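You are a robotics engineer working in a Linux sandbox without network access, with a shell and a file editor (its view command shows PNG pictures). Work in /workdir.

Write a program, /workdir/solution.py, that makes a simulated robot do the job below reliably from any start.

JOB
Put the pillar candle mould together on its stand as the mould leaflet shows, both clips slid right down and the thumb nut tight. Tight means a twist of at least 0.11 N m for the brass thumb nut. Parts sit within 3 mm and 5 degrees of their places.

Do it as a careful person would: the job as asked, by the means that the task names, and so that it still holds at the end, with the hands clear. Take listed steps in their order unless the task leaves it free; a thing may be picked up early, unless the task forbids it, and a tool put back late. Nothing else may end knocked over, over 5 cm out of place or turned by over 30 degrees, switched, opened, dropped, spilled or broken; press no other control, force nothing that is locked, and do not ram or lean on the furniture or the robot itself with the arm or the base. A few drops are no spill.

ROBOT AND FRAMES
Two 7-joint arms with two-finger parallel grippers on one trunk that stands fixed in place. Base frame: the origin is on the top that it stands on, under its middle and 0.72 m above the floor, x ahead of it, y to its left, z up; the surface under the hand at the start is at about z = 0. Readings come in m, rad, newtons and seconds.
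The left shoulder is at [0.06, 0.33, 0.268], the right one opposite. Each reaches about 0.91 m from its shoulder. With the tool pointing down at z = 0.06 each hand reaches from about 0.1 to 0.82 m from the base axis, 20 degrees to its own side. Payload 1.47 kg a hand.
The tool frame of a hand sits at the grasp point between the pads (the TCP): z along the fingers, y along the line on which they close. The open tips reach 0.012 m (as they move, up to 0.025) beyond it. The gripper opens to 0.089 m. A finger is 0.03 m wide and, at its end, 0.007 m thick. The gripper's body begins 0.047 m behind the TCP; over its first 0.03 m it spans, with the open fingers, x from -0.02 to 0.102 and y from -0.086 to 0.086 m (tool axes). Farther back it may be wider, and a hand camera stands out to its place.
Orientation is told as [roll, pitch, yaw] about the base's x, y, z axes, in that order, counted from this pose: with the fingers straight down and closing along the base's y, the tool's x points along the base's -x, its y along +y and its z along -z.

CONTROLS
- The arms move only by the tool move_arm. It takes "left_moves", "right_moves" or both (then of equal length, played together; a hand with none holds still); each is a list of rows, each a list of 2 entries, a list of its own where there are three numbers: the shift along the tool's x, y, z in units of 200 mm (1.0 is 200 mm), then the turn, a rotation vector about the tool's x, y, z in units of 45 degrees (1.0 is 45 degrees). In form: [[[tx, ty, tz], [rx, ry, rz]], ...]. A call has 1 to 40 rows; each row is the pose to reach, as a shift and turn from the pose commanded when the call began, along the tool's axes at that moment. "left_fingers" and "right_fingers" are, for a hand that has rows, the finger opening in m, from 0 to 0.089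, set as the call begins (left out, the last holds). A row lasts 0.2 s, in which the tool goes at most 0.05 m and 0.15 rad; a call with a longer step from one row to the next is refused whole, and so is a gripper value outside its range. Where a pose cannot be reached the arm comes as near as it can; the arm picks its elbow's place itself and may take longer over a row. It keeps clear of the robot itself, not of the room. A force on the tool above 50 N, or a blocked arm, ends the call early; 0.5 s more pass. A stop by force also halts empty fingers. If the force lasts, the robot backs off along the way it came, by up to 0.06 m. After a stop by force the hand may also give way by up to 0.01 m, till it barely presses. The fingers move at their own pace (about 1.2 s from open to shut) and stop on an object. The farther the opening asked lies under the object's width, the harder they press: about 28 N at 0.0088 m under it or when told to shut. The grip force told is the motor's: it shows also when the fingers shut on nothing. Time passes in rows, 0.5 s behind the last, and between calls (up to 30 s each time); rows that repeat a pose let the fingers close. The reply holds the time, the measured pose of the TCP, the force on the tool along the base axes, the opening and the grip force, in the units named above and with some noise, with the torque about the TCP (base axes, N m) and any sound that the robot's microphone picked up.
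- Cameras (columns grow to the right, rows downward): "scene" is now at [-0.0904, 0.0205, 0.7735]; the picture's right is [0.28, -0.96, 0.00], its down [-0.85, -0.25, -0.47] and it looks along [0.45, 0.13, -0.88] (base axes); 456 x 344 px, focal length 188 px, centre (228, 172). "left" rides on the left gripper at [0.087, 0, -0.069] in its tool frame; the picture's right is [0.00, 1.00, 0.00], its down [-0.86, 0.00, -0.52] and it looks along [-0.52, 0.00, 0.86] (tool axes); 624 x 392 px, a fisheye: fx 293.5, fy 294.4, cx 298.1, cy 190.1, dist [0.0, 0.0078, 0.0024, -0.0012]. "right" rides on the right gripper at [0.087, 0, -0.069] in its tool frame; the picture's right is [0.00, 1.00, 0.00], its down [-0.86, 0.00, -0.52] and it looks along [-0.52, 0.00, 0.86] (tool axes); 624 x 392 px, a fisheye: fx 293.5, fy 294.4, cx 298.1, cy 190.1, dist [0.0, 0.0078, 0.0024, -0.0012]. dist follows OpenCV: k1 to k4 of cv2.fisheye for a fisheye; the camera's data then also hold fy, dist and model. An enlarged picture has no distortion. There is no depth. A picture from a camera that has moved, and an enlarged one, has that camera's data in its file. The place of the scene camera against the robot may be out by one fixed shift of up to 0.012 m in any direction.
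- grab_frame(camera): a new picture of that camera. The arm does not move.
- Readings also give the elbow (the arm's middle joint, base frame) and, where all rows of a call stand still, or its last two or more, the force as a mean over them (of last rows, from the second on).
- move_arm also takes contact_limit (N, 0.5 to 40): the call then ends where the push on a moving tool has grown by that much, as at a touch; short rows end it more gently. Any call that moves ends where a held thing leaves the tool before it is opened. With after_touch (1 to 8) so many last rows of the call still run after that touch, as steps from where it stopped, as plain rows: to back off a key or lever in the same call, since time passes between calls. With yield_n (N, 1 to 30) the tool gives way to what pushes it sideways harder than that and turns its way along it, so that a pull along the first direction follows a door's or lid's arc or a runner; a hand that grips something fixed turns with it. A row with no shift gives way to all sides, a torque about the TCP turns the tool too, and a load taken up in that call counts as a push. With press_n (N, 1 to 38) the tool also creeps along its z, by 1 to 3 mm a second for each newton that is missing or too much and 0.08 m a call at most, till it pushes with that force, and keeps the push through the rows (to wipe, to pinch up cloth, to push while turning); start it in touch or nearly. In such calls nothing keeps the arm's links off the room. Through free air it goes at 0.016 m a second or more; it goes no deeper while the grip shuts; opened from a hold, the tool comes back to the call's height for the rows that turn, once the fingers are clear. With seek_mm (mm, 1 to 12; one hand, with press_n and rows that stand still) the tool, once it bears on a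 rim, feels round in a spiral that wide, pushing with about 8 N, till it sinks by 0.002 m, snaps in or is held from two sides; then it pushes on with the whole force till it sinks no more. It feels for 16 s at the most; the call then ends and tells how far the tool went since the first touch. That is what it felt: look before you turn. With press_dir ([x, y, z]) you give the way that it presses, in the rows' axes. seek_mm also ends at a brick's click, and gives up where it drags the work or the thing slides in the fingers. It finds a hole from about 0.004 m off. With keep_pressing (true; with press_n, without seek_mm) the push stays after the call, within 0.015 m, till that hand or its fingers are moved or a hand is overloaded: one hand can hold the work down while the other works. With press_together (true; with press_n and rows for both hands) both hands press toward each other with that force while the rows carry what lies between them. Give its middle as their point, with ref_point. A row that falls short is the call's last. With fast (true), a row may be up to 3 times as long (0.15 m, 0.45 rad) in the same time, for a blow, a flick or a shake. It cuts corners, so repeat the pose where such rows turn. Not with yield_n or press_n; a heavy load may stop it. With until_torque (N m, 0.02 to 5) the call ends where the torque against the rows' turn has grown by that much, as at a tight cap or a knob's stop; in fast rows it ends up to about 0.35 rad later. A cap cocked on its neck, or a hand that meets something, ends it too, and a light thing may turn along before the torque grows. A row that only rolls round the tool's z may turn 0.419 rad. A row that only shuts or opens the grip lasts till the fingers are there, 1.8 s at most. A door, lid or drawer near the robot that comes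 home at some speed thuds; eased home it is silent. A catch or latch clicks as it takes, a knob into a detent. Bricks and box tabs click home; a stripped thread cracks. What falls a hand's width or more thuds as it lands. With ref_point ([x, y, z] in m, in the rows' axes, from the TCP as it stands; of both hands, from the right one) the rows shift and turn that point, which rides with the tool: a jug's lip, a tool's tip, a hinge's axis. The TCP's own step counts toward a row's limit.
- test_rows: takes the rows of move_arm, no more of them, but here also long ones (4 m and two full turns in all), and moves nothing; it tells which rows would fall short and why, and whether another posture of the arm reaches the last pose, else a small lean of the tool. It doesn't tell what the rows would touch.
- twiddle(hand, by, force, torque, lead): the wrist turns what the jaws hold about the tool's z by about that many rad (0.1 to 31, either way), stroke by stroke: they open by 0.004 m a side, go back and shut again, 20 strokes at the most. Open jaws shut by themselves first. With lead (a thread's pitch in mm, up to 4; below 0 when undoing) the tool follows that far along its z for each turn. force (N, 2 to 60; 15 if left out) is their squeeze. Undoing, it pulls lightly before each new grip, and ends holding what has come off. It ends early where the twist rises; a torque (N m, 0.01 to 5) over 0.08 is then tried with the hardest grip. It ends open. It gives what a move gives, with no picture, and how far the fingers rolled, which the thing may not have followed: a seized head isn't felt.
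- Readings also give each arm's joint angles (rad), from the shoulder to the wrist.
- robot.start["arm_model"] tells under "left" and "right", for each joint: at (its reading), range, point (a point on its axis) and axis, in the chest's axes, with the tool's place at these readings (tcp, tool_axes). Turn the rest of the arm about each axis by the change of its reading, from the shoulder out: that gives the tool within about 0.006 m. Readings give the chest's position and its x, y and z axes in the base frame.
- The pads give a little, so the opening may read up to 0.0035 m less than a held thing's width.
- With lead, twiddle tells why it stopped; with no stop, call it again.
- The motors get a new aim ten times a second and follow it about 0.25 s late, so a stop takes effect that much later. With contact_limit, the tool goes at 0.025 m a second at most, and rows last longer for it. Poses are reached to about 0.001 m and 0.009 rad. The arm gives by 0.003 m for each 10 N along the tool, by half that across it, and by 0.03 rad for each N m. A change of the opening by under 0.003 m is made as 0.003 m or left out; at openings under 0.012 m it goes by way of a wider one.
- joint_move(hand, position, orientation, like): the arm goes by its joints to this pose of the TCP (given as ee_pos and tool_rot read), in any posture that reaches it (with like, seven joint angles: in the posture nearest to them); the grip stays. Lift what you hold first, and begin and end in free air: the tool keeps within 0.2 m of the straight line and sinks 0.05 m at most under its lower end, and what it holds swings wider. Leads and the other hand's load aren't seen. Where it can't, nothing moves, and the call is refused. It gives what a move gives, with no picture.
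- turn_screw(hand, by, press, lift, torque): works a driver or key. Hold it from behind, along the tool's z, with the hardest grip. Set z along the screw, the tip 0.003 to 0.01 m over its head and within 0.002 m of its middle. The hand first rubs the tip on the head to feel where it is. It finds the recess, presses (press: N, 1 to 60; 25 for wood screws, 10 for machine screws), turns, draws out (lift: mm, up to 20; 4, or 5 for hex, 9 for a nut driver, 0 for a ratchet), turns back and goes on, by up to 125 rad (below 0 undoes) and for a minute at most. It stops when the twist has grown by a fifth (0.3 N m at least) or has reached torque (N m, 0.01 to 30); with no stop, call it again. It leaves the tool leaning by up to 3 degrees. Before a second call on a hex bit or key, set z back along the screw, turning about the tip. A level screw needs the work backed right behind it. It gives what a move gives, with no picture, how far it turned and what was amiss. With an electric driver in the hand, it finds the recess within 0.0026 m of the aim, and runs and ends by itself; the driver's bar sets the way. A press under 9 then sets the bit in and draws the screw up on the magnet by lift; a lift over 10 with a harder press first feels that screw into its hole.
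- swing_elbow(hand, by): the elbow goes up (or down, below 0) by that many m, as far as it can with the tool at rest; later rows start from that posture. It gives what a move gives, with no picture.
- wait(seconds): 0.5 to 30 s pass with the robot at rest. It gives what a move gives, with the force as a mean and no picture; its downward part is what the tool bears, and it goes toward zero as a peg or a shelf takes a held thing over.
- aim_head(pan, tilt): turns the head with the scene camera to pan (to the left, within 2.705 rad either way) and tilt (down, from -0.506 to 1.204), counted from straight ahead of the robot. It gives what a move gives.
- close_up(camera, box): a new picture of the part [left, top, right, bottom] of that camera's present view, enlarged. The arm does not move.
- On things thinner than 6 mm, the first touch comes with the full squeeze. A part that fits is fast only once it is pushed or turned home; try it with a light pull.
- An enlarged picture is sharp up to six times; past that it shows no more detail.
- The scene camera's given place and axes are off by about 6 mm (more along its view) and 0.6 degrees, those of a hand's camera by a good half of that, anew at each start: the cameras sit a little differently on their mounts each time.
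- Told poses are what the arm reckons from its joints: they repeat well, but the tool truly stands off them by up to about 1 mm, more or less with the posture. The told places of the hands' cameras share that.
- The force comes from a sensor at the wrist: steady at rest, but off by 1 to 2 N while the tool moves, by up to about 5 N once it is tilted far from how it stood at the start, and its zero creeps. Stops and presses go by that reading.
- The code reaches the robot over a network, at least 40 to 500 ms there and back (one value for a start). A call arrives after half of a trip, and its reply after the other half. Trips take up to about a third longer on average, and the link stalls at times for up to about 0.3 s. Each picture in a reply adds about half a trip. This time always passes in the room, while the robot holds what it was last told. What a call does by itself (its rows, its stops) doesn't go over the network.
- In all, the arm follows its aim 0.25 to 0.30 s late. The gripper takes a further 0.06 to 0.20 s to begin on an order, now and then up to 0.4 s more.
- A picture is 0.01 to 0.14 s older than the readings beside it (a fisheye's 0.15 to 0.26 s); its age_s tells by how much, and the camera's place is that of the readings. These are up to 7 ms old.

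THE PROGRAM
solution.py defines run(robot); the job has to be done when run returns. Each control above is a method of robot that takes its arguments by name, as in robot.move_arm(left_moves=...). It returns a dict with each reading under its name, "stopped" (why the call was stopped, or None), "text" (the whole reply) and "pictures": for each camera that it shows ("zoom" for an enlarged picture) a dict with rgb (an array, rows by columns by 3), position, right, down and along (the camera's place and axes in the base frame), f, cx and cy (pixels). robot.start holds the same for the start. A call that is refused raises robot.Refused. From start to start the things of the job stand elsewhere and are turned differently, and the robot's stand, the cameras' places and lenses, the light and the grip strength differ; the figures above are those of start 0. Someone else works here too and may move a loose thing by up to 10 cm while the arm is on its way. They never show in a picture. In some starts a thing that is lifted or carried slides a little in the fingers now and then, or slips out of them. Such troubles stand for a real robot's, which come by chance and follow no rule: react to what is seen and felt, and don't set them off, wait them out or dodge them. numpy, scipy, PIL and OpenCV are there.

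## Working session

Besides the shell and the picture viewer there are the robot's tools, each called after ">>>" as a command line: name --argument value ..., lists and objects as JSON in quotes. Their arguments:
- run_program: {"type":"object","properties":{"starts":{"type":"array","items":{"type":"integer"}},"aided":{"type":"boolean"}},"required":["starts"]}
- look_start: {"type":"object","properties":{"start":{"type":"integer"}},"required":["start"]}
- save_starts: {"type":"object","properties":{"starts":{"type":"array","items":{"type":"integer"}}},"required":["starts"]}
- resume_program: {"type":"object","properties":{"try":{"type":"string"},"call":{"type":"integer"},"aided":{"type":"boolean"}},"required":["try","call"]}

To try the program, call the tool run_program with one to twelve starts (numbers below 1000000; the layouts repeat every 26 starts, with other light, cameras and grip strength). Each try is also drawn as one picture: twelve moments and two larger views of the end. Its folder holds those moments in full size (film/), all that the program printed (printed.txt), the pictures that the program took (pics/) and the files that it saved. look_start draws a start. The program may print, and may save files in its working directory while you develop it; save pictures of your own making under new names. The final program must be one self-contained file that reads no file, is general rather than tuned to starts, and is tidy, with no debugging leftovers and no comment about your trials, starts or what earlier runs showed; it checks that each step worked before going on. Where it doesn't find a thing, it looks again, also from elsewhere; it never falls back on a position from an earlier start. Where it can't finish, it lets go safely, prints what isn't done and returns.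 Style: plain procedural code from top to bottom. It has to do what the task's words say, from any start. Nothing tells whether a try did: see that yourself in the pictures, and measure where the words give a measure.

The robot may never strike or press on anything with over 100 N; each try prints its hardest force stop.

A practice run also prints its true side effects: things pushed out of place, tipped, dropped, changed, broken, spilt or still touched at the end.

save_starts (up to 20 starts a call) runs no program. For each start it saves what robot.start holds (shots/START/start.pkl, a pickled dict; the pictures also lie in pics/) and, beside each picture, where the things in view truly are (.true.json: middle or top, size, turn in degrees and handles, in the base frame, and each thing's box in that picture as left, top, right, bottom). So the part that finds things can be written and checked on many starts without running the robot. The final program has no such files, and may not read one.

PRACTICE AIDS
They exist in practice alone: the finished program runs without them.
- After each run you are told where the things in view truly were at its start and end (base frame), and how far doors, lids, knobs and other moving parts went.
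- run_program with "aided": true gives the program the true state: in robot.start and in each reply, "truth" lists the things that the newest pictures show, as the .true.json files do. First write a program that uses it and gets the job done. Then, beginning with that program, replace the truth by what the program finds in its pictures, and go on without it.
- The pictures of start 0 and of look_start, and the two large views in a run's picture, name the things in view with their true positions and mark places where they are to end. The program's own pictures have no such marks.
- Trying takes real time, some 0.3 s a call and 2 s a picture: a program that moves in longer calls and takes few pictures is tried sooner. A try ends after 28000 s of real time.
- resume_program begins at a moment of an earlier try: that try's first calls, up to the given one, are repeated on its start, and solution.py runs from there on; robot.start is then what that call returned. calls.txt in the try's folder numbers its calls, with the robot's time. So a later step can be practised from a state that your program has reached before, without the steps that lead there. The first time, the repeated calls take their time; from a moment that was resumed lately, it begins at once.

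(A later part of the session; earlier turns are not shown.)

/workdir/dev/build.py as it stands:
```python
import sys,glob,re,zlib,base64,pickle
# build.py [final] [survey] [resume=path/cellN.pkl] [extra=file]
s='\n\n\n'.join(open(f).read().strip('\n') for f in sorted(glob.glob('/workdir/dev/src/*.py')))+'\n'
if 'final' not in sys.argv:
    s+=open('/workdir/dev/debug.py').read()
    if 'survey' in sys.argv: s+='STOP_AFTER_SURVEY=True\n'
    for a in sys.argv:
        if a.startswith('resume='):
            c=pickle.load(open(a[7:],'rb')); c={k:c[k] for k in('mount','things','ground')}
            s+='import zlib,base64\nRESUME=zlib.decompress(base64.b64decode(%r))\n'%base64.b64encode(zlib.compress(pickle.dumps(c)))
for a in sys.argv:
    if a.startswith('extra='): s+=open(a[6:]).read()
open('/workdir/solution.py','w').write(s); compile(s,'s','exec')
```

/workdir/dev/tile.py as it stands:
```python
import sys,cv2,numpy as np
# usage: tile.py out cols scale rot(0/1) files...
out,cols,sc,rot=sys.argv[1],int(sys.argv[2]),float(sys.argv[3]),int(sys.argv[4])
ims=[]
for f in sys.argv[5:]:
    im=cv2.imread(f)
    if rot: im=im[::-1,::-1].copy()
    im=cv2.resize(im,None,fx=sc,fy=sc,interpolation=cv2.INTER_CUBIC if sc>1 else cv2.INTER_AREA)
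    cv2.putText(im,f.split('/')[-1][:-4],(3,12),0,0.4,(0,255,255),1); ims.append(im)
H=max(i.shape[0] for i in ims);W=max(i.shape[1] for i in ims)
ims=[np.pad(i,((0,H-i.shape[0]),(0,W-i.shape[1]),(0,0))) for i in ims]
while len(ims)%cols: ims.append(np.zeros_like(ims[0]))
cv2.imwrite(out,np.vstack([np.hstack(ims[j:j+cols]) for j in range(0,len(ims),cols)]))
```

>>> run_program --starts '[985753,827353,993501,402728,808499,469246,650130,599125]'

```text
start 985753: the program ran to its end; ended at 1262 s after 562 calls; force stops 0; side effects: none; picture: runs/062_start985753/film.png
truly, at the start (base frame, m): red rubber seal middle [0.298, 0.165, 0.01], turned -150.0 degrees; mould half middle [0.148, 0.425, 0.014], turned -127.0 degrees; blue mould clip middle [0.309, -0.255, 0.041], turned -86.0 degrees; mould half middle [0.227, 0.242, 0.046], turned 174.0 degrees; blue mould clip middle [0.304, -0.19, 0.041], turned -86.0 degrees; yellow pouring collar middle [0.329, 0.242, 0.019], turned -90.0 degrees; centring bar middle [0.335, -0.369, 0.008], turned 5.0 degrees; brass thumb nut middle [0.218, -0.362, 0.012], turned -75.0 degrees; mould leaflet middle [0.537, -0.274, 0.133], turned -86.0 degrees; mould clip board middle [0.259, -0.258, 0.012], turned -86.0 degrees; mould stand middle [0.235, -0.04, 0.066], turned -90.0 degrees
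truly, at the end (base frame, m): red rubber seal middle [0.235, -0.04, 0.02], turned -164.0 degrees; mould half middle [0.221, -0.04, 0.054], turned 90.0 degrees; blue mould clip middle [0.236, -0.001, 0.057], turned 89.0 degrees; mould half middle [0.249, -0.04, 0.054], turned -90.0 degrees; blue mould clip middle [0.236, -0.078, 0.057], turned -90.0 degrees; yellow pouring collar middle [0.235, -0.04, 0.099], turned -135.0 degrees; centring bar middle [0.235, -0.04, 0.117], turned 90.0 degrees; brass thumb nut middle [0.235, -0.04, 0.128], turned -34.0 degrees; drilled craft stick middle [0.32, 0.498, 0.015], turned -90.0 degrees; sticky-footed wick middle [0.2, 0.501, 0.037], turned 0.0 degrees; drilled craft stick middle [0.32, 0.546, 0.015], turned -90.0 degrees; sticky-footed wick middle [0.2, 0.547, 0.037], turned 0.0 degrees; stick board middle [0.32, 0.57, 0.007], turned -90.0 degrees; mould shell board middle [0.26, 0.285, 0.003], turned -90.0 degrees; drilled craft stick middle [0.32, 0.594, 0.015], turned -90.0 degrees; mould leaflet middle [0.537, -0.274, 0.133], turned -86.0 degrees
Setback: there is no way to grip the half.
Setback: a part slipped out of the fingers on the way.
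The mould is assembled and the nut is tight.

start 827353: the program ran to its end; ended at 585 s after 455 calls; force stops 0; side effects: none; picture: runs/062_start827353/film.png
truly, at the start (base frame, m): red rubber seal middle [0.275, -0.184, 0.012], turned 173.0 degrees; blue mould clip middle [0.25, -0.635, 0.041], turned -80.0 degrees; mould half middle [0.262, -0.048, 0.046], turned 0.0 degrees; blue mould clip middle [0.239, -0.571, 0.041], turned -80.0 degrees; yellow pouring collar middle [0.14, -0.093, 0.019], turned -126.0 degrees; centring bar middle [0.124, -0.684, 0.011], turned -58.0 degrees; brass thumb nut middle [0.18, -0.703, 0.012], turned 10.0 degrees; mould shell board middle [0.197, -0.084, 0.003], turned -95.0 degrees; drilled craft stick middle [0.27, 0.148, 0.015], turned -90.0 degrees; mould clip board middle [0.201, -0.643, 0.012], turned -80.0 degrees; drilled craft stick middle [0.27, 0.196, 0.015], turned -90.0 degrees; stick board middle [0.27, 0.22, 0.007], turned -90.0 degrees; drilled craft stick middle [0.27, 0.244, 0.015], turned -90.0 degrees; sticky-footed wick middle [0.15, 0.151, 0.037], turned 0.0 degrees
truly, at the end (base frame, m): red rubber seal middle [0.185, -0.39, 0.098], turned 116.0 degrees; mould half middle [0.121, 0.004, 0.046], turned 69.0 degrees; blue mould clip middle [0.25, -0.635, 0.041], turned -80.0 degrees; mould half middle [0.262, -0.048, 0.046], turned 0.0 degrees; blue mould clip middle [0.239, -0.571, 0.041], turned -80.0 degrees; yellow pouring collar middle [0.14, -0.093, 0.019], turned -126.0 degrees; centring bar middle [0.124, -0.684, 0.011], turned -58.0 degrees; brass thumb nut middle [0.18, -0.703, 0.012], turned 10.0 degrees; drilled craft stick middle [0.27, 0.292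, 0.015], turned -90.0 degrees; mould stand middle [0.185, -0.39, 0.066], turned -90.0 degrees; pouring board middle [0.2, 0.5, 0.009], turned -90.0 degrees; drilled craft stick middle [0.27, 0.244, 0.015], turned -90.0 degrees; sticky-footed wick middle [0.15, 0.289, 0.037], turned 0.0 degrees; stick board middle [0.27, 0.22, 0.007], turned -90.0 degrees; drilled craft stick middle [0.27, 0.196, 0.015], turned -90.0 degrees; sticky-footed wick middle [0.15, 0.243, 0.037], turned 0.0 degrees
Setback: the seal is no longer where it was.
Setback: no seal was found.
Setback: the seal is no longer where it was.
Setback: the seal is no longer where it was.
Setback: no seal was found.
Setback: no seal was found.
Setback: the seal is no longer where it was.
Setback: the seal is no longer where it was.
Not done: these parts are not fitted: seal, half, clip, collar, bar, nut.

start 993501: the program ran to its end; ended at 1135 s after 539 calls; force stops 0; side effects: none; picture: runs/062_start993501/film.png
truly, at the start (base frame, m): red rubber seal middle [0.298, 0.165, 0.01], turned -150.0 degrees; mould half middle [0.148, 0.425, 0.014], turned -127.0 degrees; blue mould clip middle [0.309, -0.255, 0.041], turned -86.0 degrees; mould half middle [0.227, 0.242, 0.046], turned 174.0 degrees; blue mould clip middle [0.304, -0.19, 0.041], turned -86.0 degrees; yellow pouring collar middle [0.329, 0.242, 0.019], turned -90.0 degrees; centring bar middle [0.335, -0.369, 0.008], turned 5.0 degrees; brass thumb nut middle [0.218, -0.362, 0.012], turned -75.0 degrees; mould leaflet middle [0.537, -0.274, 0.133], turned -86.0 degrees; mould clip board middle [0.259, -0.258, 0.012], turned -86.0 degrees; mould stand middle [0.235, -0.04, 0.066], turned -90.0 degrees
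truly, at the end (base frame, m): red rubber seal middle [0.235, -0.04, 0.02], turned -119.0 degrees; mould half middle [0.222, -0.04, 0.054], turned 90.0 degrees; blue mould clip middle [0.235, -0.002, 0.057], turned 90.0 degrees; mould half middle [0.249, -0.04, 0.054], turned -90.0 degrees; blue mould clip middle [0.235, -0.078, 0.057], turned -90.0 degrees; yellow pouring collar middle [0.235, -0.04, 0.099], turned -135.0 degrees; centring bar middle [0.235, -0.04, 0.117], turned 90.0 degrees; brass thumb nut middle [0.235, -0.04, 0.128], turned 16.0 degrees; drilled craft stick middle [0.32, 0.498, 0.015], turned -90.0 degrees; sticky-footed wick middle [0.2, 0.501, 0.037], turned 0.0 degrees; drilled craft stick middle [0.32, 0.546, 0.015], turned -90.0 degrees; sticky-footed wick middle [0.2, 0.547, 0.037], turned 0.0 degrees; stick board middle [0.32, 0.57, 0.007], turned -90.0 degrees; drilled craft stick middle [0.32, 0.594, 0.015], turned -90.0 degrees; mould shell board middle [0.26, 0.285, 0.003], turned -90.0 degrees; mould leaflet middle [0.537, -0.274, 0.133], turned -86.0 degrees
Setback: there is no way to grip the half.
Setback: a part slipped out of the fingers on the way.
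The mould is assembled and the nut is tight.

start 402728: the program ran to its end; ended at 854 s after 357 calls; force stops 0; side effects: none; picture: runs/062_start402728/film.png
truly, at the start (base frame, m): red rubber seal middle [0.17, 0.306, 0.011], turned -65.0 degrees; mould half middle [0.213, 0.452, 0.016], turned 4.0 degrees; blue mould clip middle [0.293, -0.29, 0.041], turned -96.0 degrees; mould half middle [0.256, 0.239, 0.046], turned 63.0 degrees; blue mould clip middle [0.3, -0.226, 0.041], turned -96.0 degrees; yellow pouring collar middle [0.332, 0.207, 0.019], turned 93.0 degrees; centring bar middle [0.164, -0.263, 0.011], turned 163.0 degrees; brass thumb nut middle [0.235, -0.31, 0.012], turned 160.0 degrees; mould leaflet middle [0.494, -0.324, 0.133], turned -100.0 degrees; mould stand middle [0.235, -0.04, 0.066], turned -90.0 degrees; mould clip board middle [0.243, -0.285, 0.012], turned -96.0 degrees; mould shell board middle [0.26, 0.285, 0.003], turned -90.0 degrees
truly, at the end (base frame, m): red rubber seal middle [0.235, -0.04, 0.02], turned -121.0 degrees; mould half middle [0.249, -0.04, 0.054], turned -90.0 degrees; blue mould clip middle [0.235, -0.003, 0.057], turned 90.0 degrees; mould half middle [0.221, -0.04, 0.054], turned 90.0 degrees; blue mould clip middle [0.236, -0.079, 0.057], turned -89.0 degrees; yellow pouring collar middle [0.236, -0.04, 0.099], turned 50.0 degrees; centring bar middle [0.235, -0.04, 0.117], turned -90.0 degrees; brass thumb nut middle [0.235, -0.04, 0.128], turned -167.0 degrees; mould leaflet middle [0.494, -0.324, 0.133], turned -100.0 degrees; drilled craft stick middle [0.32, 0.498, 0.015], turned -90.0 degrees; sticky-footed wick middle [0.2, 0.501, 0.037], turned 0.0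 degrees; drilled craft stick middle [0.32, 0.546, 0.015], turned -90.0 degrees; sticky-footed wick middle [0.2, 0.547, 0.037], turned 0.0 degrees; stick board middle [0.32, 0.57, 0.007], turned -90.0 degrees; drilled craft stick middle [0.32, 0.594, 0.015], turned -90.0 degrees; mould shell board middle [0.26, 0.285, 0.003], turned -90.0 degrees
The mould is assembled and the nut is tight.

start 808499: the program ran to its end; ended at 822 s after 317 calls; force stops 0; side effects: none; picture: runs/062_start808499/film.png
truly, at the start (base frame, m): red rubber seal middle [0.321, 0.21, 0.012], turned -172.0 degrees; mould half middle [0.219, 0.358, 0.046], turned -92.0 degrees; blue mould clip middle [0.305, -0.276, 0.041], turned -100.0 degrees; mould half middle [0.293, 0.373, 0.046], turned 59.0 degrees; blue mould clip middle [0.316, -0.212, 0.041], turned -100.0 degrees; yellow pouring collar middle [0.171, 0.211, 0.016], turned -16.0 degrees; centring bar middle [0.303, -0.354, 0.011], turned -172.0 degrees; brass thumb nut middle [0.164, -0.341, 0.012], turned 159.0 degrees; mould leaflet middle [0.543, -0.354, 0.133], turned -89.0 degrees; mould clip board middle [0.255, -0.268, 0.012], turned -100.0 degrees; mould stand middle [0.235, -0.04, 0.066], turned -90.0 degrees
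truly, at the end (base frame, m): red rubber seal middle [0.235, -0.04, 0.02], turned 154.0 degrees; mould half middle [0.249, -0.04, 0.054], turned -90.0 degrees; blue mould clip middle [0.235, -0.002, 0.057], turned 90.0 degrees; mould half middle [0.221, -0.04, 0.054], turned 90.0 degrees; blue mould clip middle [0.235, -0.078, 0.057], turned -90.0 degrees; yellow pouring collar middle [0.235, -0.041, 0.099], turned -78.0 degrees; centring bar middle [0.235, -0.04, 0.117], turned -90.0 degrees; brass thumb nut middle [0.235, -0.04, 0.128], turned -158.0 degrees; drilled craft stick middle [0.32, 0.498, 0.015], turned -90.0 degrees; sticky-footed wick middle [0.2, 0.501, 0.037], turned 0.0 degrees; drilled craft stick middle [0.32, 0.546, 0.015], turned -90.0 degrees; mould leaflet middle [0.543, -0.354, 0.133], turned -89.0 degrees; mould shell board middle [0.263, 0.308, 0.003], turned -92.0 degrees; sticky-footed wick middle [0.2, 0.547, 0.037], turned 0.0 degrees; stick board middle [0.32, 0.57, 0.007], turned -90.0 degrees; drilled craft stick middle [0.32, 0.594, 0.015], turned -90.0 degrees
The mould is assembled and the nut is tight.

start 469246: the program ran to its end; ended at 848 s after 388 calls; force stops 0; side effects: none; picture: runs/062_start469246/film.png
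truly, at the start (base frame, m): red rubber seal middle [0.332, 0.19, 0.012], turned 47.0 degrees; mould half middle [0.253, 0.381, 0.045], turned 101.0 degrees; blue mould clip middle [0.301, -0.271, 0.041], turned -90.0 degrees; mould half middle [0.307, 0.336, 0.046], turned 73.0 degrees; blue mould clip middle [0.3, -0.206, 0.041], turned -90.0 degrees; yellow pouring collar middle [0.2, 0.227, 0.019], turned -122.0 degrees; centring bar middle [0.31, -0.36, 0.011], turned -157.0 degrees; brass thumb nut middle [0.169, -0.316, 0.012], turned 176.0 degrees; mould leaflet middle [0.471, -0.323, 0.133], turned -88.0 degrees; mould stand middle [0.235, -0.04, 0.066], turned -90.0 degrees; mould clip board middle [0.251, -0.271, 0.012], turned -90.0 degrees; mould shell board middle [0.272, 0.273, 0.003], turned -93.0 degrees
truly, at the end (base frame, m): red rubber seal middle [0.235, -0.04, 0.02], turned 33.0 degrees; mould half middle [0.249, -0.041, 0.054], turned -90.0 degrees; blue mould clip middle [0.235, -0.003, 0.057], turned 90.0 degrees; mould half middle [0.222, -0.04, 0.054], turned 90.0 degrees; blue mould clip middle [0.235, -0.079, 0.057], turned -90.0 degrees; yellow pouring collar middle [0.236, -0.041, 0.099], turned -170.0 degrees; centring bar middle [0.235, -0.04, 0.117], turned -90.0 degrees; brass thumb nut middle [0.235, -0.04, 0.128], turned -158.0 degrees; mould leaflet middle [0.471, -0.323, 0.133], turned -88.0 degrees; drilled craft stick middle [0.32, 0.498, 0.015], turned -90.0 degrees; sticky-footed wick middle [0.2, 0.501, 0.037], turned 0.0 degrees; drilled craft stick middle [0.32, 0.546, 0.015], turned -90.0 degrees; sticky-footed wick middle [0.2, 0.547, 0.037], turned 0.0 degrees; stick board middle [0.32, 0.57, 0.007], turned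 -90.0 degrees; drilled craft stick middle [0.32, 0.594, 0.015], turned -90.0 degrees; mould shell board middle [0.272, 0.273, 0.003], turned -93.0 degrees
Setback: a part slipped out of the fingers on the way.
The mould is assembled and the nut is tight.

start 650130: the program ran to its end; ended at 746 s after 314 calls; force stops 0; side effects: none; picture: runs/062_start650130/film.png
truly, at the start (base frame, m): red rubber seal middle [0.244, 0.215, 0.012], turned -67.0 degrees; mould half middle [0.175, 0.335, 0.04], turned 83.0 degrees; blue mould clip middle [0.299, -0.232, 0.041], turned -87.0 degrees; mould half middle [0.312, 0.218, 0.046], turned -79.0 degrees; blue mould clip middle [0.296, -0.167, 0.041], turned -87.0 degrees; yellow pouring collar middle [0.307, 0.326, 0.016], turned -17.0 degrees; centring bar middle [0.181, -0.164, 0.011], turned 24.0 degrees; brass thumb nut middle [0.242, -0.261, 0.012], turned -87.0 degrees; mould leaflet middle [0.526, -0.309, 0.133], turned -95.0 degrees; mould stand middle [0.235, -0.04, 0.066], turned -90.0 degrees; mould clip board middle [0.249, -0.234, 0.012], turned -87.0 degrees; mould shell board middle [0.273, 0.2, 0.003], turned -64.0 degrees
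truly, at the end (base frame, m): red rubber seal middle [0.235, -0.04, 0.02], turned -129.0 degrees; mould half middle [0.221, -0.04, 0.054], turned 90.0 degrees; blue mould clip middle [0.235, -0.002, 0.057], turned 90.0 degrees; mould half middle [0.249, -0.04, 0.054], turned -90.0 degrees; blue mould clip middle [0.235, -0.079, 0.057], turned -90.0 degrees; yellow pouring collar middle [0.235, -0.04, 0.099], turned -116.0 degrees; centring bar middle [0.235, -0.04, 0.117], turned 90.0 degrees; brass thumb nut middle [0.235, -0.04, 0.128], turned -72.0 degrees; drilled craft stick middle [0.32, 0.498, 0.015], turned -90.0 degrees; sticky-footed wick middle [0.2, 0.501, 0.037], turned 0.0 degrees; drilled craft stick middle [0.32, 0.546, 0.015], turned -90.0 degrees; mould leaflet middle [0.526, -0.309, 0.133], turned -95.0 degrees; sticky-footed wick middle [0.2, 0.547, 0.037], turned 0.0 degrees; stick board middle [0.32, 0.57, 0.007], turned -90.0 degrees; drilled craft stick middle [0.32, 0.594, 0.015], turned -90.0 degrees; sticky-footed wick middle [0.2, 0.593, 0.037], turned 0.0 degrees
The mould is assembled and the nut is tight.

start 599125: the program ran to its end; ended at 941 s after 431 calls; force stops 0; side effects: none; picture: runs/062_start599125/film.png
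truly, at the start (base frame, m): red rubber seal middle [0.275, -0.184, 0.012], turned 173.0 degrees; mould half middle [0.121, 0.004, 0.046], turned 69.0 degrees; blue mould clip middle [0.25, -0.635, 0.041], turned -80.0 degrees; mould half middle [0.262, -0.048, 0.046], turned 0.0 degrees; blue mould clip middle [0.239, -0.571, 0.041], turned -80.0 degrees; yellow pouring collar middle [0.14, -0.093, 0.019], turned -126.0 degrees; centring bar middle [0.124, -0.684, 0.011], turned -58.0 degrees; brass thumb nut middle [0.18, -0.703, 0.012], turned 10.0 degrees; mould clip board middle [0.201, -0.643, 0.012], turned -80.0 degrees; drilled craft stick middle [0.27, 0.148, 0.015], turned -90.0 degrees; drilled craft stick middle [0.27, 0.196, 0.015], turned -90.0 degrees; mould shell board middle [0.197, -0.084, 0.003], turned -95.0 degrees; stick board middle [0.27, 0.22, 0.007], turned -90.0 degrees; drilled craft stick middle [0.27, 0.244, 0.015], turned -90.0 degrees
truly, at the end (base frame, m): red rubber seal middle [0.186, -0.39, 0.02], turned 97.0 degrees; mould half middle [0.171, -0.39, 0.054], turned 91.0 degrees; blue mould clip middle [0.185, -0.352, 0.057], turned 91.0 degrees; mould half middle [0.199, -0.39, 0.054], turned -89.0 degrees; blue mould clip middle [0.185, -0.428, 0.057], turned -90.0 degrees; yellow pouring collar middle [0.186, -0.39, 0.099], turned -169.0 degrees; centring bar middle [0.185, -0.39, 0.117], turned -90.0 degrees; brass thumb nut middle [0.185, -0.39, 0.128], turned 44.0 degrees; drilled craft stick middle [0.27, 0.292, 0.015], turned -90.0 degrees; mould stand middle [0.185, -0.39, 0.066], turned -90.0 degrees; pouring board middle [0.2, 0.5, 0.009], turned -90.0 degrees; drilled craft stick middle [0.27, 0.244, 0.015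], turned -90.0 degrees; sticky-footed wick middle [0.15, 0.289, 0.037], turned 0.0 degrees; stick board middle [0.27, 0.22, 0.007], turned -90.0 degrees; drilled craft stick middle [0.27, 0.196, 0.015], turned -90.0 degrees; sticky-footed wick middle [0.15, 0.243, 0.037], turned 0.0 degrees
Setback: a part slipped out of the fingers on the way.
Setback: the half has slid too far.
The mould is assembled and the nut is tight.
```

```bash
cd /workdir; sed -n 50,125p runs/062_start827353/calls.txt | tr '\n' ';'; ls runs/062_start827353/pics | grep png | sed -n 20,75p | tr '\n' ' '; sed -n '/^def new_thing/,/^def calibrate_on_pads/p' solution.py
```

```text
50 80.8 s grab_frame;51 82.8 s move_arm;52 86.2 s move_arm;53 86.4 s test_rows;54 90.9 s move_arm;55 91.1 s close_up;56 91.5 s close_up;57 91.9 s close_up;58 93.1 s move_arm;59 98.0 s move_arm;60 98.2 s close_up;61 100.5 s move_arm;62 102.4 s move_arm;63 102.6 s close_up;64 107.8 s move_arm;65 108.0 s close_up;66 108.5 s close_up;67 109.8 s move_arm;68 111.1 s move_arm;69 113.0 s move_arm;70 115.3 s move_arm;71 116.4 s move_arm;72 118.1 s move_arm;73 120.4 s move_arm;74 120.6 s close_up;75 123.7 s move_arm;76 126.0 s move_arm;77 129.4 s move_arm;78 129.5 s test_rows;79 132.1 s move_arm;80 133.2 s move_arm;81 135.9 s move_arm;82 137.4 s move_arm;83 139.0 s move_arm;84 141.5 s move_arm;85 141.7 s close_up;86 144.8 s move_arm;87 146.7 s joint_move;88 147.8 s move_arm;89 151.0 s move_arm;90 151.3 s test_rows;91 153.8 s move_arm;92 154.0 s close_up;93 156.9 s move_arm;94 157.1 s test_rows;95 160.6 s move_arm;96 160.8 s grab_frame;97 161.1 s close_up;98 161.5 s close_up;99 161.9 s close_up;100 162.4 s test_rows;101 165.1 s move_arm;102 165.2 s grab_frame;103 165.5 s close_up;104 166.2 s close_up;105 167.1 s close_up;106 167.9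 s test_rows;107 170.7 s move_arm;108 170.8 s grab_frame;109 171.1 s close_up;110 171.6 s close_up;111 172.0 s close_up;112 172.4 s close_up;113 172.7 s close_up;114 173.4 s close_up;115 174.3 s close_up;116 177.0 s move_arm;117 177.2 s test_rows;118 180.8 s move_arm;119 180.9 s grab_frame;120 181.3 s test_rows;121 184.0 s move_arm;122 184.1 s grab_frame;123 184.5 s test_rows;124 187.2 s move_arm;125 187.3 s grab_frame;037_zoom.png 041_right.png 042_zoom.png 045_right.png 046_zoom.png 048_zoom.png 049_zoom.png 054_left.png 057_left.png 061_left.png 067_zoom.png 068_zoom.png 070_zoom.png 074_zoom.png 077_zoom.png 080_zoom.png 081_zoom.png 090_zoom.png 104_zoom.png 112_zoom.png 117_right.png 118_zoom.png 119_zoom.png 120_zoom.png 123_right.png 124_zoom.png 125_zoom.png 126_zoom.png 130_right.png 131_zoom.png 132_zoom.png 133_zoom.png 134_zoom.png 135_zoom.png 136_zoom.png 137_zoom.png 142_left.png 145_left.png 148_left.png 153_right.png 154_zoom.png 155_zoom.png 156_zoom.png 159_right.png 160_zoom.png 161_zoom.png 162_zoom.png 166_right.png 167_zoom.png 168_zoom.png 169_zoom.png 172_right.png 175_right.png 179_right.png 182_right.png 187_left.png def new_thing(kind, pose):
    """Sureness is the evidence so far that the part's ends are not mixed up."""
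    return dict(kind=kind, pose=pose, loose=kind in SEATS, sureness=0.0, been=[], looks=0, doubted=False)


def things_of(cell, kind):
    return [thing for thing in cell["things"] if thing["kind"] == kind]


def forget(cell, thing):
    cell["things"] = [other for other in cell["things"] if other is not thing]


def missing(cell, kinds):
    return [kind for kind in COLOURS if kind in kinds and len(things_of(cell, kind)) < len(SEATS.get(kind, [0]))]


def stand_pose(cell):
    return things_of(cell, "stand")[0]["pose"]


def screened(cell, view, skip=None):
    """The view with the known things as further screens."""
    triangles = [points_of(thing, "triangles") for thing in cell["things"]
                 if thing is not skip and in_picture(view, project(view, points_of(thing))).any()]
    return dict(view, screens=np.vstack([view["screens"], *triangles]))


def settle_ends(thing, view):
    """Weigh which way up a nearly symmetrical part is, and turn its pose over if need be. Only near views tell."""
    kind, pose = thing["kind"], thing["pose"]
    if kind in TELLTALES and norm(points_of(thing, "middle") - view["pose"][:3, 3]) < 0.3:
        model = TELLTALES[kind]
        thing["sureness"] += edge_support(model, pose, view) - edge_support(model, pose @ FLIPS[kind], view)
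    if kind in FLIPS and thing["sureness"] + 8 * pose[2, 2] < -1:
        thing.update(pose=pose @ FLIPS[kind], sureness=-thing["sureness"])


def measure(cell, hand, thing, shift=2 * MM, turn=2 * DEG, forms=None):
    """Correct a thing's pose from a close picture. True if it is there, False if not, None if out of sight.

    A soft thing comes with the forms that it may have taken, the likeliest first.
    """
    model, *others = forms or [SHAPES[thing["kind"]]]
    wide, points = screened(cell, present_view(cell, hand), thing), points_of(thing, "points")
    seen = in_picture(wide, project(wide, points)) & ~hidden(wide["pose"][:3, 3], points, wide["screens"])
    if seen.mean() < (0.5 if thing["loose"] and thing is not cell["focus"] else 0.12):
        return None
    view = screened(cell, close_view(cell, hand, points[seen]), thing)
    found = best_fit(model, thing["pose"], view, shift, turn)
    matched, pose = max([found] + [fit(form, found[1], view) for form in others], key=first)
    if thing["loose"] and not cell["held"]:
        matched, pose = right_way_round(thing["kind"], matched, pose, view)
    if matched < 0.6 or (not cell["held"] and norm(carry(pose, model["middle"]) - points_of(thing, "middle")) > 0.015):
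        return False
    thing["pose"] = spun_like(pose, thing["pose"]) if thing["kind"] in ROUND else pose
    thing["doubted"] = False
    if not cell["held"] and thing["loose"]:
        settle_ends(thing, view)
    return True


def confirm(cell, hand, thing):
    """Measure a thing, which is forgotten if it has gone. True if it was in sight."""
    there = measure(cell, hand, thing, 3 * MM, 3 * DEG)
    if there is False:
        forget(cell, thing)
        raise RuntimeError(f"the {thing['kind']} is no longer where it was")
    return there


def colour_masks(view):
    """Masks of the colours that matter, judged against the bench's green so that the light drops out."""
    light = np.log(cv2.GaussianBlur(np.float32(view["rgb"]), (0, 0), 0.8) + 4)
    tints = np.dstack([light[..., 0] - light[..., 1], light[..., 2] - light[..., 1], light.max(2)])
    lit = tints[tints[..., 2] > np.percentile(tints[..., 2], 35)]
    bench = np.median(lit[lit[:, :2].max(1) <= np.percentile(lit[:, :2].max(1), 6)], axis=0)
    bench = np.median(lit[norm(lit[:, :2] - bench[:2]) < 0.07], axis=0)
    red, blue, bright = (tints - bench).transpose(2, 0, 1)
    warm, pale = (red > 0.26) & (red < 0.6), bright - 2.5 * blue > 0.58
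    return dict(bench=(np.hypot(red, blue) < 0.07) & (bright > -1.2), red=(red > 0.7) & (abs(blue) < 0.4),
                board=warm & ~pale & (blue > -0.26) & (blue < -0.03) & (bright > -1.3), blue=blue > 0.33,
                wood=warm & pale & (blue > -0.52) & (blue < -0.12), yellow=warm & (blue <= -0.52),
                grey=(abs(red - 0.17) < 0.11) & (blue > 0.03) & (blue < 0.24) & (bright > -1.15))


def known_mask(cell, view, colour=None):
    """Where the picture shows known things; only those of this colour, if one is given."""
    mask = np.zeros(view["rgb"].shape[:2], np.uint8)
    for thing in cell["things"]:
        if colour in (None, COLOURS[thing["kind"]]):
            for triangle in np.rint(project(view, points_of(thing, "triangles"))).astype(np.int32):
                cv2.fillConvexPoly(mask, triangle, 1)
    return cv2.dilate(mask, np.ones((5, 5))) > 0


def rays_through(view, pixels):
    flat = (pixels - view["centre"]) / view["focal"]
    angle = norm(flat)
    for _ in range(3):
        angle = norm(flat) / (1 + angle ** 2 * np.polyval(view["dist"][::-1], angle ** 2))
    return np.c_[unit(flat) * np.sin(angle)[:, None], np.cos(angle)] @ view["pose"][:3, :3].T


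def hand_mask(view):
    grid = np.mgrid[2:view["rgb"].shape[0]:4, 2:view["rgb"].shape[1]:4]
    eye = view["pose"][:3, 3]
    covered = hidden(eye, eye + rays_through(view, grid[::-1].reshape(2, -1).T), view["screens"])
    return cv2.resize(np.uint8(covered.reshape(grid.shape[1:])), view["rgb"].shape[1::-1]) > 0


def patches(view, mask, ground, sizes):
    """The ray, place and size of each patch of the mask that lies on the ground nearby and has such a size in mm."""
    count, labels = cv2.connectedComponents(cv2.dilate(np.uint8(mask), np.ones((3, 3))))
    eye, found = view["pose"][:3, 3], []
    for label in np.flatnonzero(np.bincount(labels[mask], minlength=count) > 40):
        middle, radius = cv2.minEnclosingCircle(np.argwhere(mask & (labels == label))[:, ::-1].astype(np.float32))
        ray = rays_through(view, np.array([middle]))[0]
        spot = eye + ray * (0.02 - eye[2]) / min(ray[2], -0.01)
        size = 2 * radius * pixel_size(view, spot)
        fringe = cv2.dilate(np.uint8(labels == label), np.ones((13, 13))) > (labels == label)
        if ray[2] < -0.72 and spot[0] > -0.03 and sizes[0] < size / MM < sizes[1] and ground[fringe].mean() > 0.15:
            found.append((ray[2], ray, spot, size))
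    return [patch[1:] for patch in sorted(found, key=first)]


def floors_under(cell, kind, eye, ray):
    """The heights at which a thing on this ray may rest: perched on the mould, on the stand's plate, on the bench."""
    floors = []
    for stand in things_of(cell, "stand"):
        for height, extent in ((PERCHES[kind], [0.045, 0.035]), (0.018, [0.07, 0.055])):
            spot = carry(inverse(stand["pose"]), eye + ray * (height + 0.008 - eye[2]) / ray[2])
            if all(abs(spot[:2]) < extent):
                floors.append(height)
    return floors + [0.003]


def recognise(cell, hand, kind, floor, ray, spot, size):
    """Take a close look at a patch. Gives the thing of this kind that is there, if any, and a clip's socket."""
    model = SHAPES[kind]
    span = 0.16 if kind == "stand" else norm(np.ptp(model["corners"], axis=0)[:2])
    spread = np.clip(abs(size - span) / 2 + (22 if COLOURS[kind] == "grey" else 4) * MM, 6 * MM, 48 * MM)
    radius = max(size, span) / 2 + (25 * MM if kind == "half" else 4 * MM)
    view = screened(cell, close_view(cell, hand, spot + radius * np.vstack([np.eye(3), -np.eye(3)])))
    matched, pose = search(kind, view, ray, floor, spread)
    sockets = []
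    if kind == "clip" and matched > 0.3 and abs(pose[2, 2]) > 0.95:
        pose = pose if pose[2, 2] > 0 else pose @ FLIPS[kind]
        around = dict(view, screens=np.vstack([view["screens"], carry(pose, model["triangles"])]))
        upright = spun_like(frame(pose[:3, 3]), pose)
        socket_matched, socket = best_fit(SHAPES["socket"], upright, around, 2 * MM, 3 * DEG)
        if socket_matched > 0.5:
            sockets = [new_thing("socket", socket)]
            view["screens"] = np.vstack([view["screens"], points_of(sockets[0], "triangles")])
            matched, pose = max((best_fit(model, socket @ turned(k * 90 * DEG * Z), view, MM, 2 * DEG)
                                 for k in range(4)), key=first)
    if matched < GOOD_MATCH[kind] or share_shown(model, pose, view) < 0.5:
        return []
    thing = new_thing(kind, pose)
    settle_ends(thing, view)
    return [thing] + sockets


def plausible(cell, thing, floor, view, mask):
    """Whether a thing that was just found has its colour, rests on something, and isn't known already."""
    points, least = points_of(thing), 0.1 if COLOURS[thing["kind"]] == "grey" else 0.25
    coloured = sample(np.float32(mask), project(view, points)).mean() > least
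    known = any(norm(points_of(other, "middle") - points_of(thing, "middle")) < 0.011 for other in cell["things"]
                if other["kind"] == thing["kind"])
    return coloured and not known and -0.012 < points[:, 2].min() - floor < 0.032


def look_from(cell, hand, place, kinds):
    """From this lookout, search for the missing things of these kinds and chart the bench."""
    goal = lookout(cell, hand, *place)
    if not in_reach(cell, hand, swing(cell, hand, cell["aim"][hand], wrist_roll(cell, hand), goal)[0]):
        return
    swing_over(cell, hand, goal, OVERHEAD)
    view = wide_view(cell, hand)
    own_hand = hand_mask(view)
    masks = {colour: mask & ~own_hand for colour, mask in colour_masks(view).items()}
    for thing in cell["things"]:
        if thing["doubted"] and unit(points_of(thing, "middle") - view["pose"][:3, 3])[2] < -0.8:
            if measure(cell, hand, thing) is False:
                forget(cell, thing)
    ground = masks["bench"] | masks["board"] | known_mask(cell, view)
    for kind in missing(cell, kinds):
        unexplained = masks[COLOURS[kind]] & ~known_mask(cell, view, COLOURS[kind])
        for patch in patches(view, unexplained, ground, PATCH_SIZES[kind])[:4]:
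            for floor in floors_under(cell, kind, view["pose"][:3, 3], patch[0]) if missing(cell, [kind]) else []:
                found = recognise(cell, hand, kind, floor, *patch)
                if found and plausible(cell, found[0], floor, view, masks[COLOURS[kind]]):
                    cell["things"] += found
                    break
    chart(cell["ground"], view, masks, known_mask(cell, view) & ~own_hand)


def look_around(cell, kinds, needed, places):
    """Search from these lookouts, with the likelier hand first, until the needed kinds are all found."""
    for hand in sorted(HANDS, key=lambda hand: hand != cell["last_hand"]):
        for place in places:
            if not needed or missing(cell, needed) or any(thing["doubted"] for thing in cell["things"]):
                look_from(cell, hand, place, kinds)
        park(cell, hand)


def calibrate_on_pads(cell, hand):
```

View /workdir/runs/062_start827353/film.png

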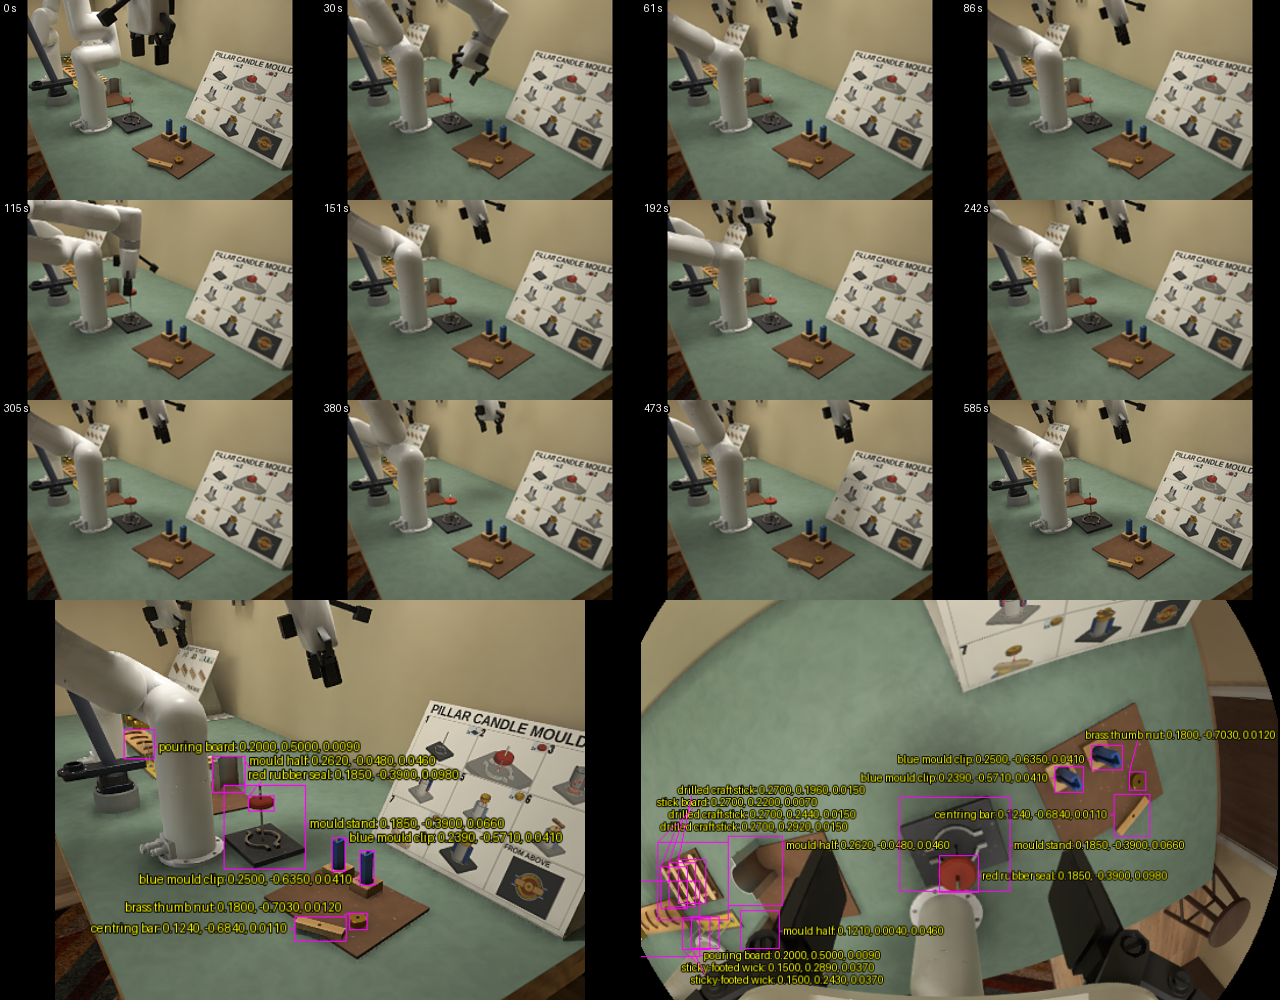

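```bash
cd /workdir && P=runs/062_start827353/pics; python3 dev/tile.py dev/a.png 3 0.7 0 $P/090_zoom.png $P/104_zoom.png $P/112_zoom.png $P/124_zoom.png $P/125_zoom.png $P/126_zoom.png; python3 dev/build.py && echo 'MAX_SETBACKS=3' >> solution.py; sed -n '/^def find_edges/,/^def new_thing/p' dev/final_v2.py
```

```text
def find_edges(view):
    """Add the picture's colour edges to the view, and for 12 directions a map of the nearest one."""
    smooth = cv2.GaussianBlur(np.sqrt(np.float32(view["rgb"]) + 20), (0, 0), 1.2)
    gx, gy = cv2.Scharr(smooth, -1, 1, 0) / 32, cv2.Scharr(smooth, -1, 0, 1) / 32
    xx, yy, xy = (gx * gx).sum(2), (gy * gy).sum(2), (gx * gy).sum(2)
    strength = np.sqrt((xx + yy + np.hypot(xx - yy, 2 * xy)) / 2)
    rows, columns = np.nonzero(strength > max(0.06, 3.5 * np.percentile(strength, 40)))
    direction = np.arctan2(2 * xy, xx - yy)[rows, columns] / 2
    normals = np.c_[np.cos(direction), np.sin(direction)]
    step = normals / np.abs(normals).max(1, keepdims=True)
    pixels, peak = np.c_[columns, rows], strength[rows, columns]
    ahead, behind = sample(strength, pixels + step), sample(strength, pixels - step)
    flanks = np.minimum(sample(strength, pixels + 2.5 * normals), sample(strength, pixels - 2.5 * normals))
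    crest = (peak > ahead) & (peak >= behind) & (flanks < 0.6 * peak)
    shift = (ahead - behind)[crest] / (2 * (2 * peak - ahead - behind)[crest])
    pixels, direction = pixels[crest], direction[crest]
    view["edge_points"] = np.vstack([[-1e4, -1e4], pixels + step[crest] * shift[:, None]])
    view["edge_normals"] = np.vstack([[1, 0], normals[crest]])
    view["edge_strength"] = np.r_[0, peak[crest]]
    gaps, nearest = [], []
    for k in range(12):
        chosen = np.flatnonzero(np.abs(np.sin(direction - k * np.pi / 12)) < np.sin(18 * DEG))
        blank = np.ones(strength.shape, np.uint8)
        blank[pixels[chosen, 1], pixels[chosen, 0]] = 0
        gap, label = cv2.distanceTransformWithLabels(blank, cv2.DIST_L2, 5, labelType=cv2.DIST_LABEL_PIXEL)
        gap[[0, -1]] = gap[:, [0, -1]] = 1e3
        gaps.append(np.minimum(gap, 1e3))
        nearest.append(np.int32(np.r_[0, chosen + 1])[label])
    view["gaps"], view["nearest"] = np.array(gaps), np.array(nearest)


def edge_index(view, points, runs):
    """Where model edge points fall in the edge maps, with their pixels and their normals in the picture."""
    pixels = project(view, points)
    along = unit(project(view, points + runs * 1e-4) - pixels)
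    normals = along[..., ::-1] * [1, -1]
    bins = np.rint(np.arctan2(normals[..., 1], normals[..., 0]) * 12 / np.pi).astype(int) % 12
    whole = np.rint(np.clip(pixels, 0, np.array(view["rgb"].shape[1::-1]) - 1)).astype(int)
    return (bins, whole[..., 1], whole[..., 0]), pixels, normals


def hidden(eye, points, triangles):
    corners = triangles - eye
    corners = corners[np.linalg.det(corners) < -1e-13]
    weights = np.float32(np.linalg.inv(corners).transpose(2, 0, 1)) @ np.float32(points - eye).T
    return ((weights.min(0) > 0) & (weights.sum(0) > 1.003)).any(0)


def outline(model, pose, view):
    """The edge points of the model, and their directions, that this view shows."""
    eye = carry(inverse(pose), view["pose"][:3, 3])
    left, right = ((normal * unit(eye - model["points"])).sum(1) for normal in model["normals"])
    crease = model["sharp"] & (np.minimum(left, right) > 0.06)
    chosen = np.flatnonzero(crease | (left * right < 0))
    points = model["points"][chosen]
    screens = np.vstack([model["triangles"], carry(inverse(pose), view["screens"])])
    chosen = chosen[~hidden(eye, points, screens) & in_picture(view, project(view, carry(pose, points)))]
    return model["points"][chosen], model["runs"][chosen]


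def pixel_size(view, point):
    return norm(point - view["pose"][:3, 3]) / view["focal"][0]


def mismatch(view, poses, points, runs, reach):
    """For each pose, the mean gap between model and picture edges, as a share of the reach in pixels."""
    turns = poses[:, :3, :3].transpose(0, 2, 1)
    index = edge_index(view, points @ turns + poses[:, None, :3, 3], runs @ turns)[0]
    return np.minimum(view["gaps"][index] / reach, 1).mean(1)


def jiggle(model, pose, view, shift, turn, seed=0):
    """The best match among random poses that lie ever closer round the best one so far."""
    chance = np.random.default_rng(seed)
    size, sight = pixel_size(view, pose[:3, 3]), unit(pose[:3, 3] - view["pose"][:3, 3])
    for scale in (1, 0.7, 0.45, 0.3, 0.2):
        points, runs = outline(model, pose, view)
        if len(points) < 20:
            break
        some = chance.permutation(len(points))[:90]
        steps = chance.normal(size=(400, 6)) * scale * np.repeat([shift, turn], 3)
        steps[:, :3] += np.outer(chance.normal(size=len(steps)), 2 * scale * shift * sight)
        steps[0] = 0
        poses = np.tile(pose, (len(steps), 1, 1))
        poses[:, :3, :3] = Rotation.from_rotvec(steps[:, 3:]).as_matrix() @ pose[:3, :3]
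        poses[:, :3, 3] = carry(pose, points.mean(0)) + steps[:, :3] - poses[:, :3, :3] @ points.mean(0)
        reach = max(2.5, 1.2 * scale * shift / size)
        pose = poses[np.argmin(mismatch(view, poses, points[some], runs[some], reach))]
    return pose


def fit(model, pose, view, reach=1.0 * MM):
    """Pull the model's edges onto the picture's. Gives the share that match, evened over directions, and the pose."""
    start, size = pose, pixel_size(view, pose[:3, 3])
    prior = np.diag(np.repeat([1 / (3 * MM), 1 / (5 * DEG)], 3) ** 2)
    final = max(0.8, 0.1 * MM / size)
    for step, width in enumerate(np.r_[np.geomspace(max(reach / size, final), final, 12), [final] * 3]):
        if step % 4 == 0:
            points, runs = outline(model, pose, view)
            if len(points) < 20:
                return 0.0, start
        index, pixels, normals = edge_index(view, carry(pose, points), runs @ pose[:3, :3].T)
        nearest = view["nearest"][index]
        offsets = view["edge_points"][nearest] - pixels
        gaps = (offsets * normals).sum(1)
        misses = np.maximum(np.abs(gaps), norm(offsets) - 1.5)
        weights = np.minimum(1, view["edge_strength"][nearest] / 0.2) / (1 + (misses / width) ** 2) ** 2 / width ** 2
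        slopes = np.array([((project(view, carry(nudged(pose, small), points)) - pixels) * normals).sum(1)
                           for small in np.eye(6) * 1e-6]).T / 1e-6
        information = slopes.T @ (slopes * weights[:, None]) + prior
        pull = slopes.T @ (weights * gaps) - prior @ twist_of(inverse(start) @ pose)
        pose = nudged(pose, np.linalg.solve(information, pull))
    parallel = (abs(normals @ normals.T) > np.cos(15 * DEG)).mean(1)
    return np.average(np.exp(-(misses / (2.5 * final)) ** 2), weights=1 / np.maximum(parallel, 0.2)), pose


def best_fit(model, pose, view, shift, turn):
    """The best of several fits that begin round this pose."""
    best = fit(model, pose, view)
    for seed in range(8):
        if best[0] > (0.9 if seed < 2 else 0.8):
            break
        start, scale = (best[1], 0.5) if seed % 2 else (pose, 1 + seed / 4)
        best = max(best, fit(model, jiggle(model, start, view, scale * shift, scale * turn, seed), view), key=first)
    return best


def right_way_round(kind, matched, pose, view):
    """This fit, or that of the part reversed if it is clearly better. An upright part is the likelier one."""
    if kind in REVERSALS:
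        reverse_matched, reverse = fit(SHAPES[kind], pose @ REVERSALS[kind], view)
        if reverse_matched + 0.035 * reverse[2, 2] > matched + 0.035 * pose[2, 2] + 0.08:
            return reverse_matched, reverse
    return matched, pose


def share_shown(model, pose, view):
    """How much of the edges that face the camera is in the picture and not behind something else."""
    unhindered = dict(view, screens=view["screens"][:0], focal=view["focal"] / 100, centre=np.array([50, 50]))
    return len(outline(model, pose, view)[0]) / max(1, len(outline(model, pose, unhindered)[0]))


def search(kind, view, ray, floor, spread):
    """Fit a thing that rests in any way at about this height, within the spread of where the ray meets it."""
    model, eye, guesses = SHAPES[kind], view["pose"][:3, 3], []
    steps = np.arange(-spread, spread + MM, 3 * MM)
    shifts = np.array([(x, y, 0) for x in steps for y in steps if np.hypot(x, y) < spread + MM])
    corner = np.array(view["rgb"].shape[1::-1]) - 1
    for quarters in RESTS[kind]:
        rest = raised(resting(kind, quarters), floor)
        upright = abs(rest[2, 2]) > 0.5
        height = {"stand": 0.014, "half": 0.08 if upright else 0.02}.get(kind, carry(rest, model["middle"])[2])
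        spot = (eye + ray * (height - eye[2]) / ray[2]) * [1, 1, 0]
        for yaw in range(0, 1 if kind in ROUND and upright else 180 if kind in ("stand", "bar") else 360, 10):
            pose = frame(spot, yaw * DEG * Z) @ rest
            points, runs = outline(model, pose, dict(view, screens=view["screens"][:0]))
            some = np.unique(np.rint(points / (4 * MM)) @ [1, 1e3, 1e6], return_index=True)[1]
            if len(some) < 15:
                continue
            points = carry(pose, points[some])
            index, pixels, _ = edge_index(view, points, runs[some] @ pose[:3, :3].T)
            slopes = np.array([project(view, points + MM * axis) - pixels for axis in (X, Y, Z)]) / MM
            moved = np.rint(np.clip(pixels + np.tensordot(shifts, slopes, 1), 0, corner)).astype(int)
            gaps = view["gaps"][index[0], moved[..., 1], moved[..., 0]] * pixel_size(view, spot)
            costs = np.minimum(gaps, 5 * MM).mean(1)
            guesses.append((costs.min(), frame(shifts[costs.argmin()]) @ pose))
    fits = [fit(model, jiggle(model, pose, view, 3 * MM, 7 * DEG), view) for _, pose in sorted(guesses, key=first)[:7]]
    if not fits:
        return 0.0, None
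    matched, pose = max(fits, key=lambda found: found[0] * share_shown(model, found[1], view) ** 0.4)
    if matched < 0.25:
        return matched, pose
    return right_way_round(kind, *best_fit(model, pose, view, 3 * MM, 7 * DEG), view)


def edge_support(model, pose, view):
    """Above zero where the picture shows most of the model's visible edges, below where it doesn't."""
    points, runs = outline(model, pose, view)
    gaps = view["gaps"][edge_index(view, carry(pose, points), runs @ pose[:3, :3].T)[0]]
    return np.sum((gaps < max(2.1, 0.35 * MM / pixel_size(view, pose[:3, 3]))) - 0.5)


# ---------------------------------------------------------------- finding and measuring things

COLOURS = {"stand": "grey", "seal": "red", "clip": "blue", "collar": "yellow", "nut": "yellow", "bar": "wood",
           "half": "grey", "socket": "wood", "arm base": "grey"}
PATCH_SIZES = {"stand": (100, 260), "seal": (25, 80), "clip": (10, 130), "collar": (40, 110), "nut": (14, 45),
               "bar": (35, 130), "half": (30, 190)}
GOOD_MATCH = {"stand": 0.7, "seal": 0.72, "half": 0.64, "clip": 0.66, "collar": 0.74, "bar": 0.8, "nut": 0.74}
PERCHES = {"seal": 0.128, "half": 0.094, "clip": 0.094, "collar": 0.09, "bar": 0.114, "nut": 0.124}
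LOOKOUTS = [(-55, 0.27), (-10, 0.27), (35, 0.27)]
MORE_LOOKOUTS = [(-32, 0.21), (12, 0.21), (62, 0.24), (25, 0.42), (-10, 0.42), (-40, 0.42), (-68, 0.3)]


def new_thing(kind, pose):
```

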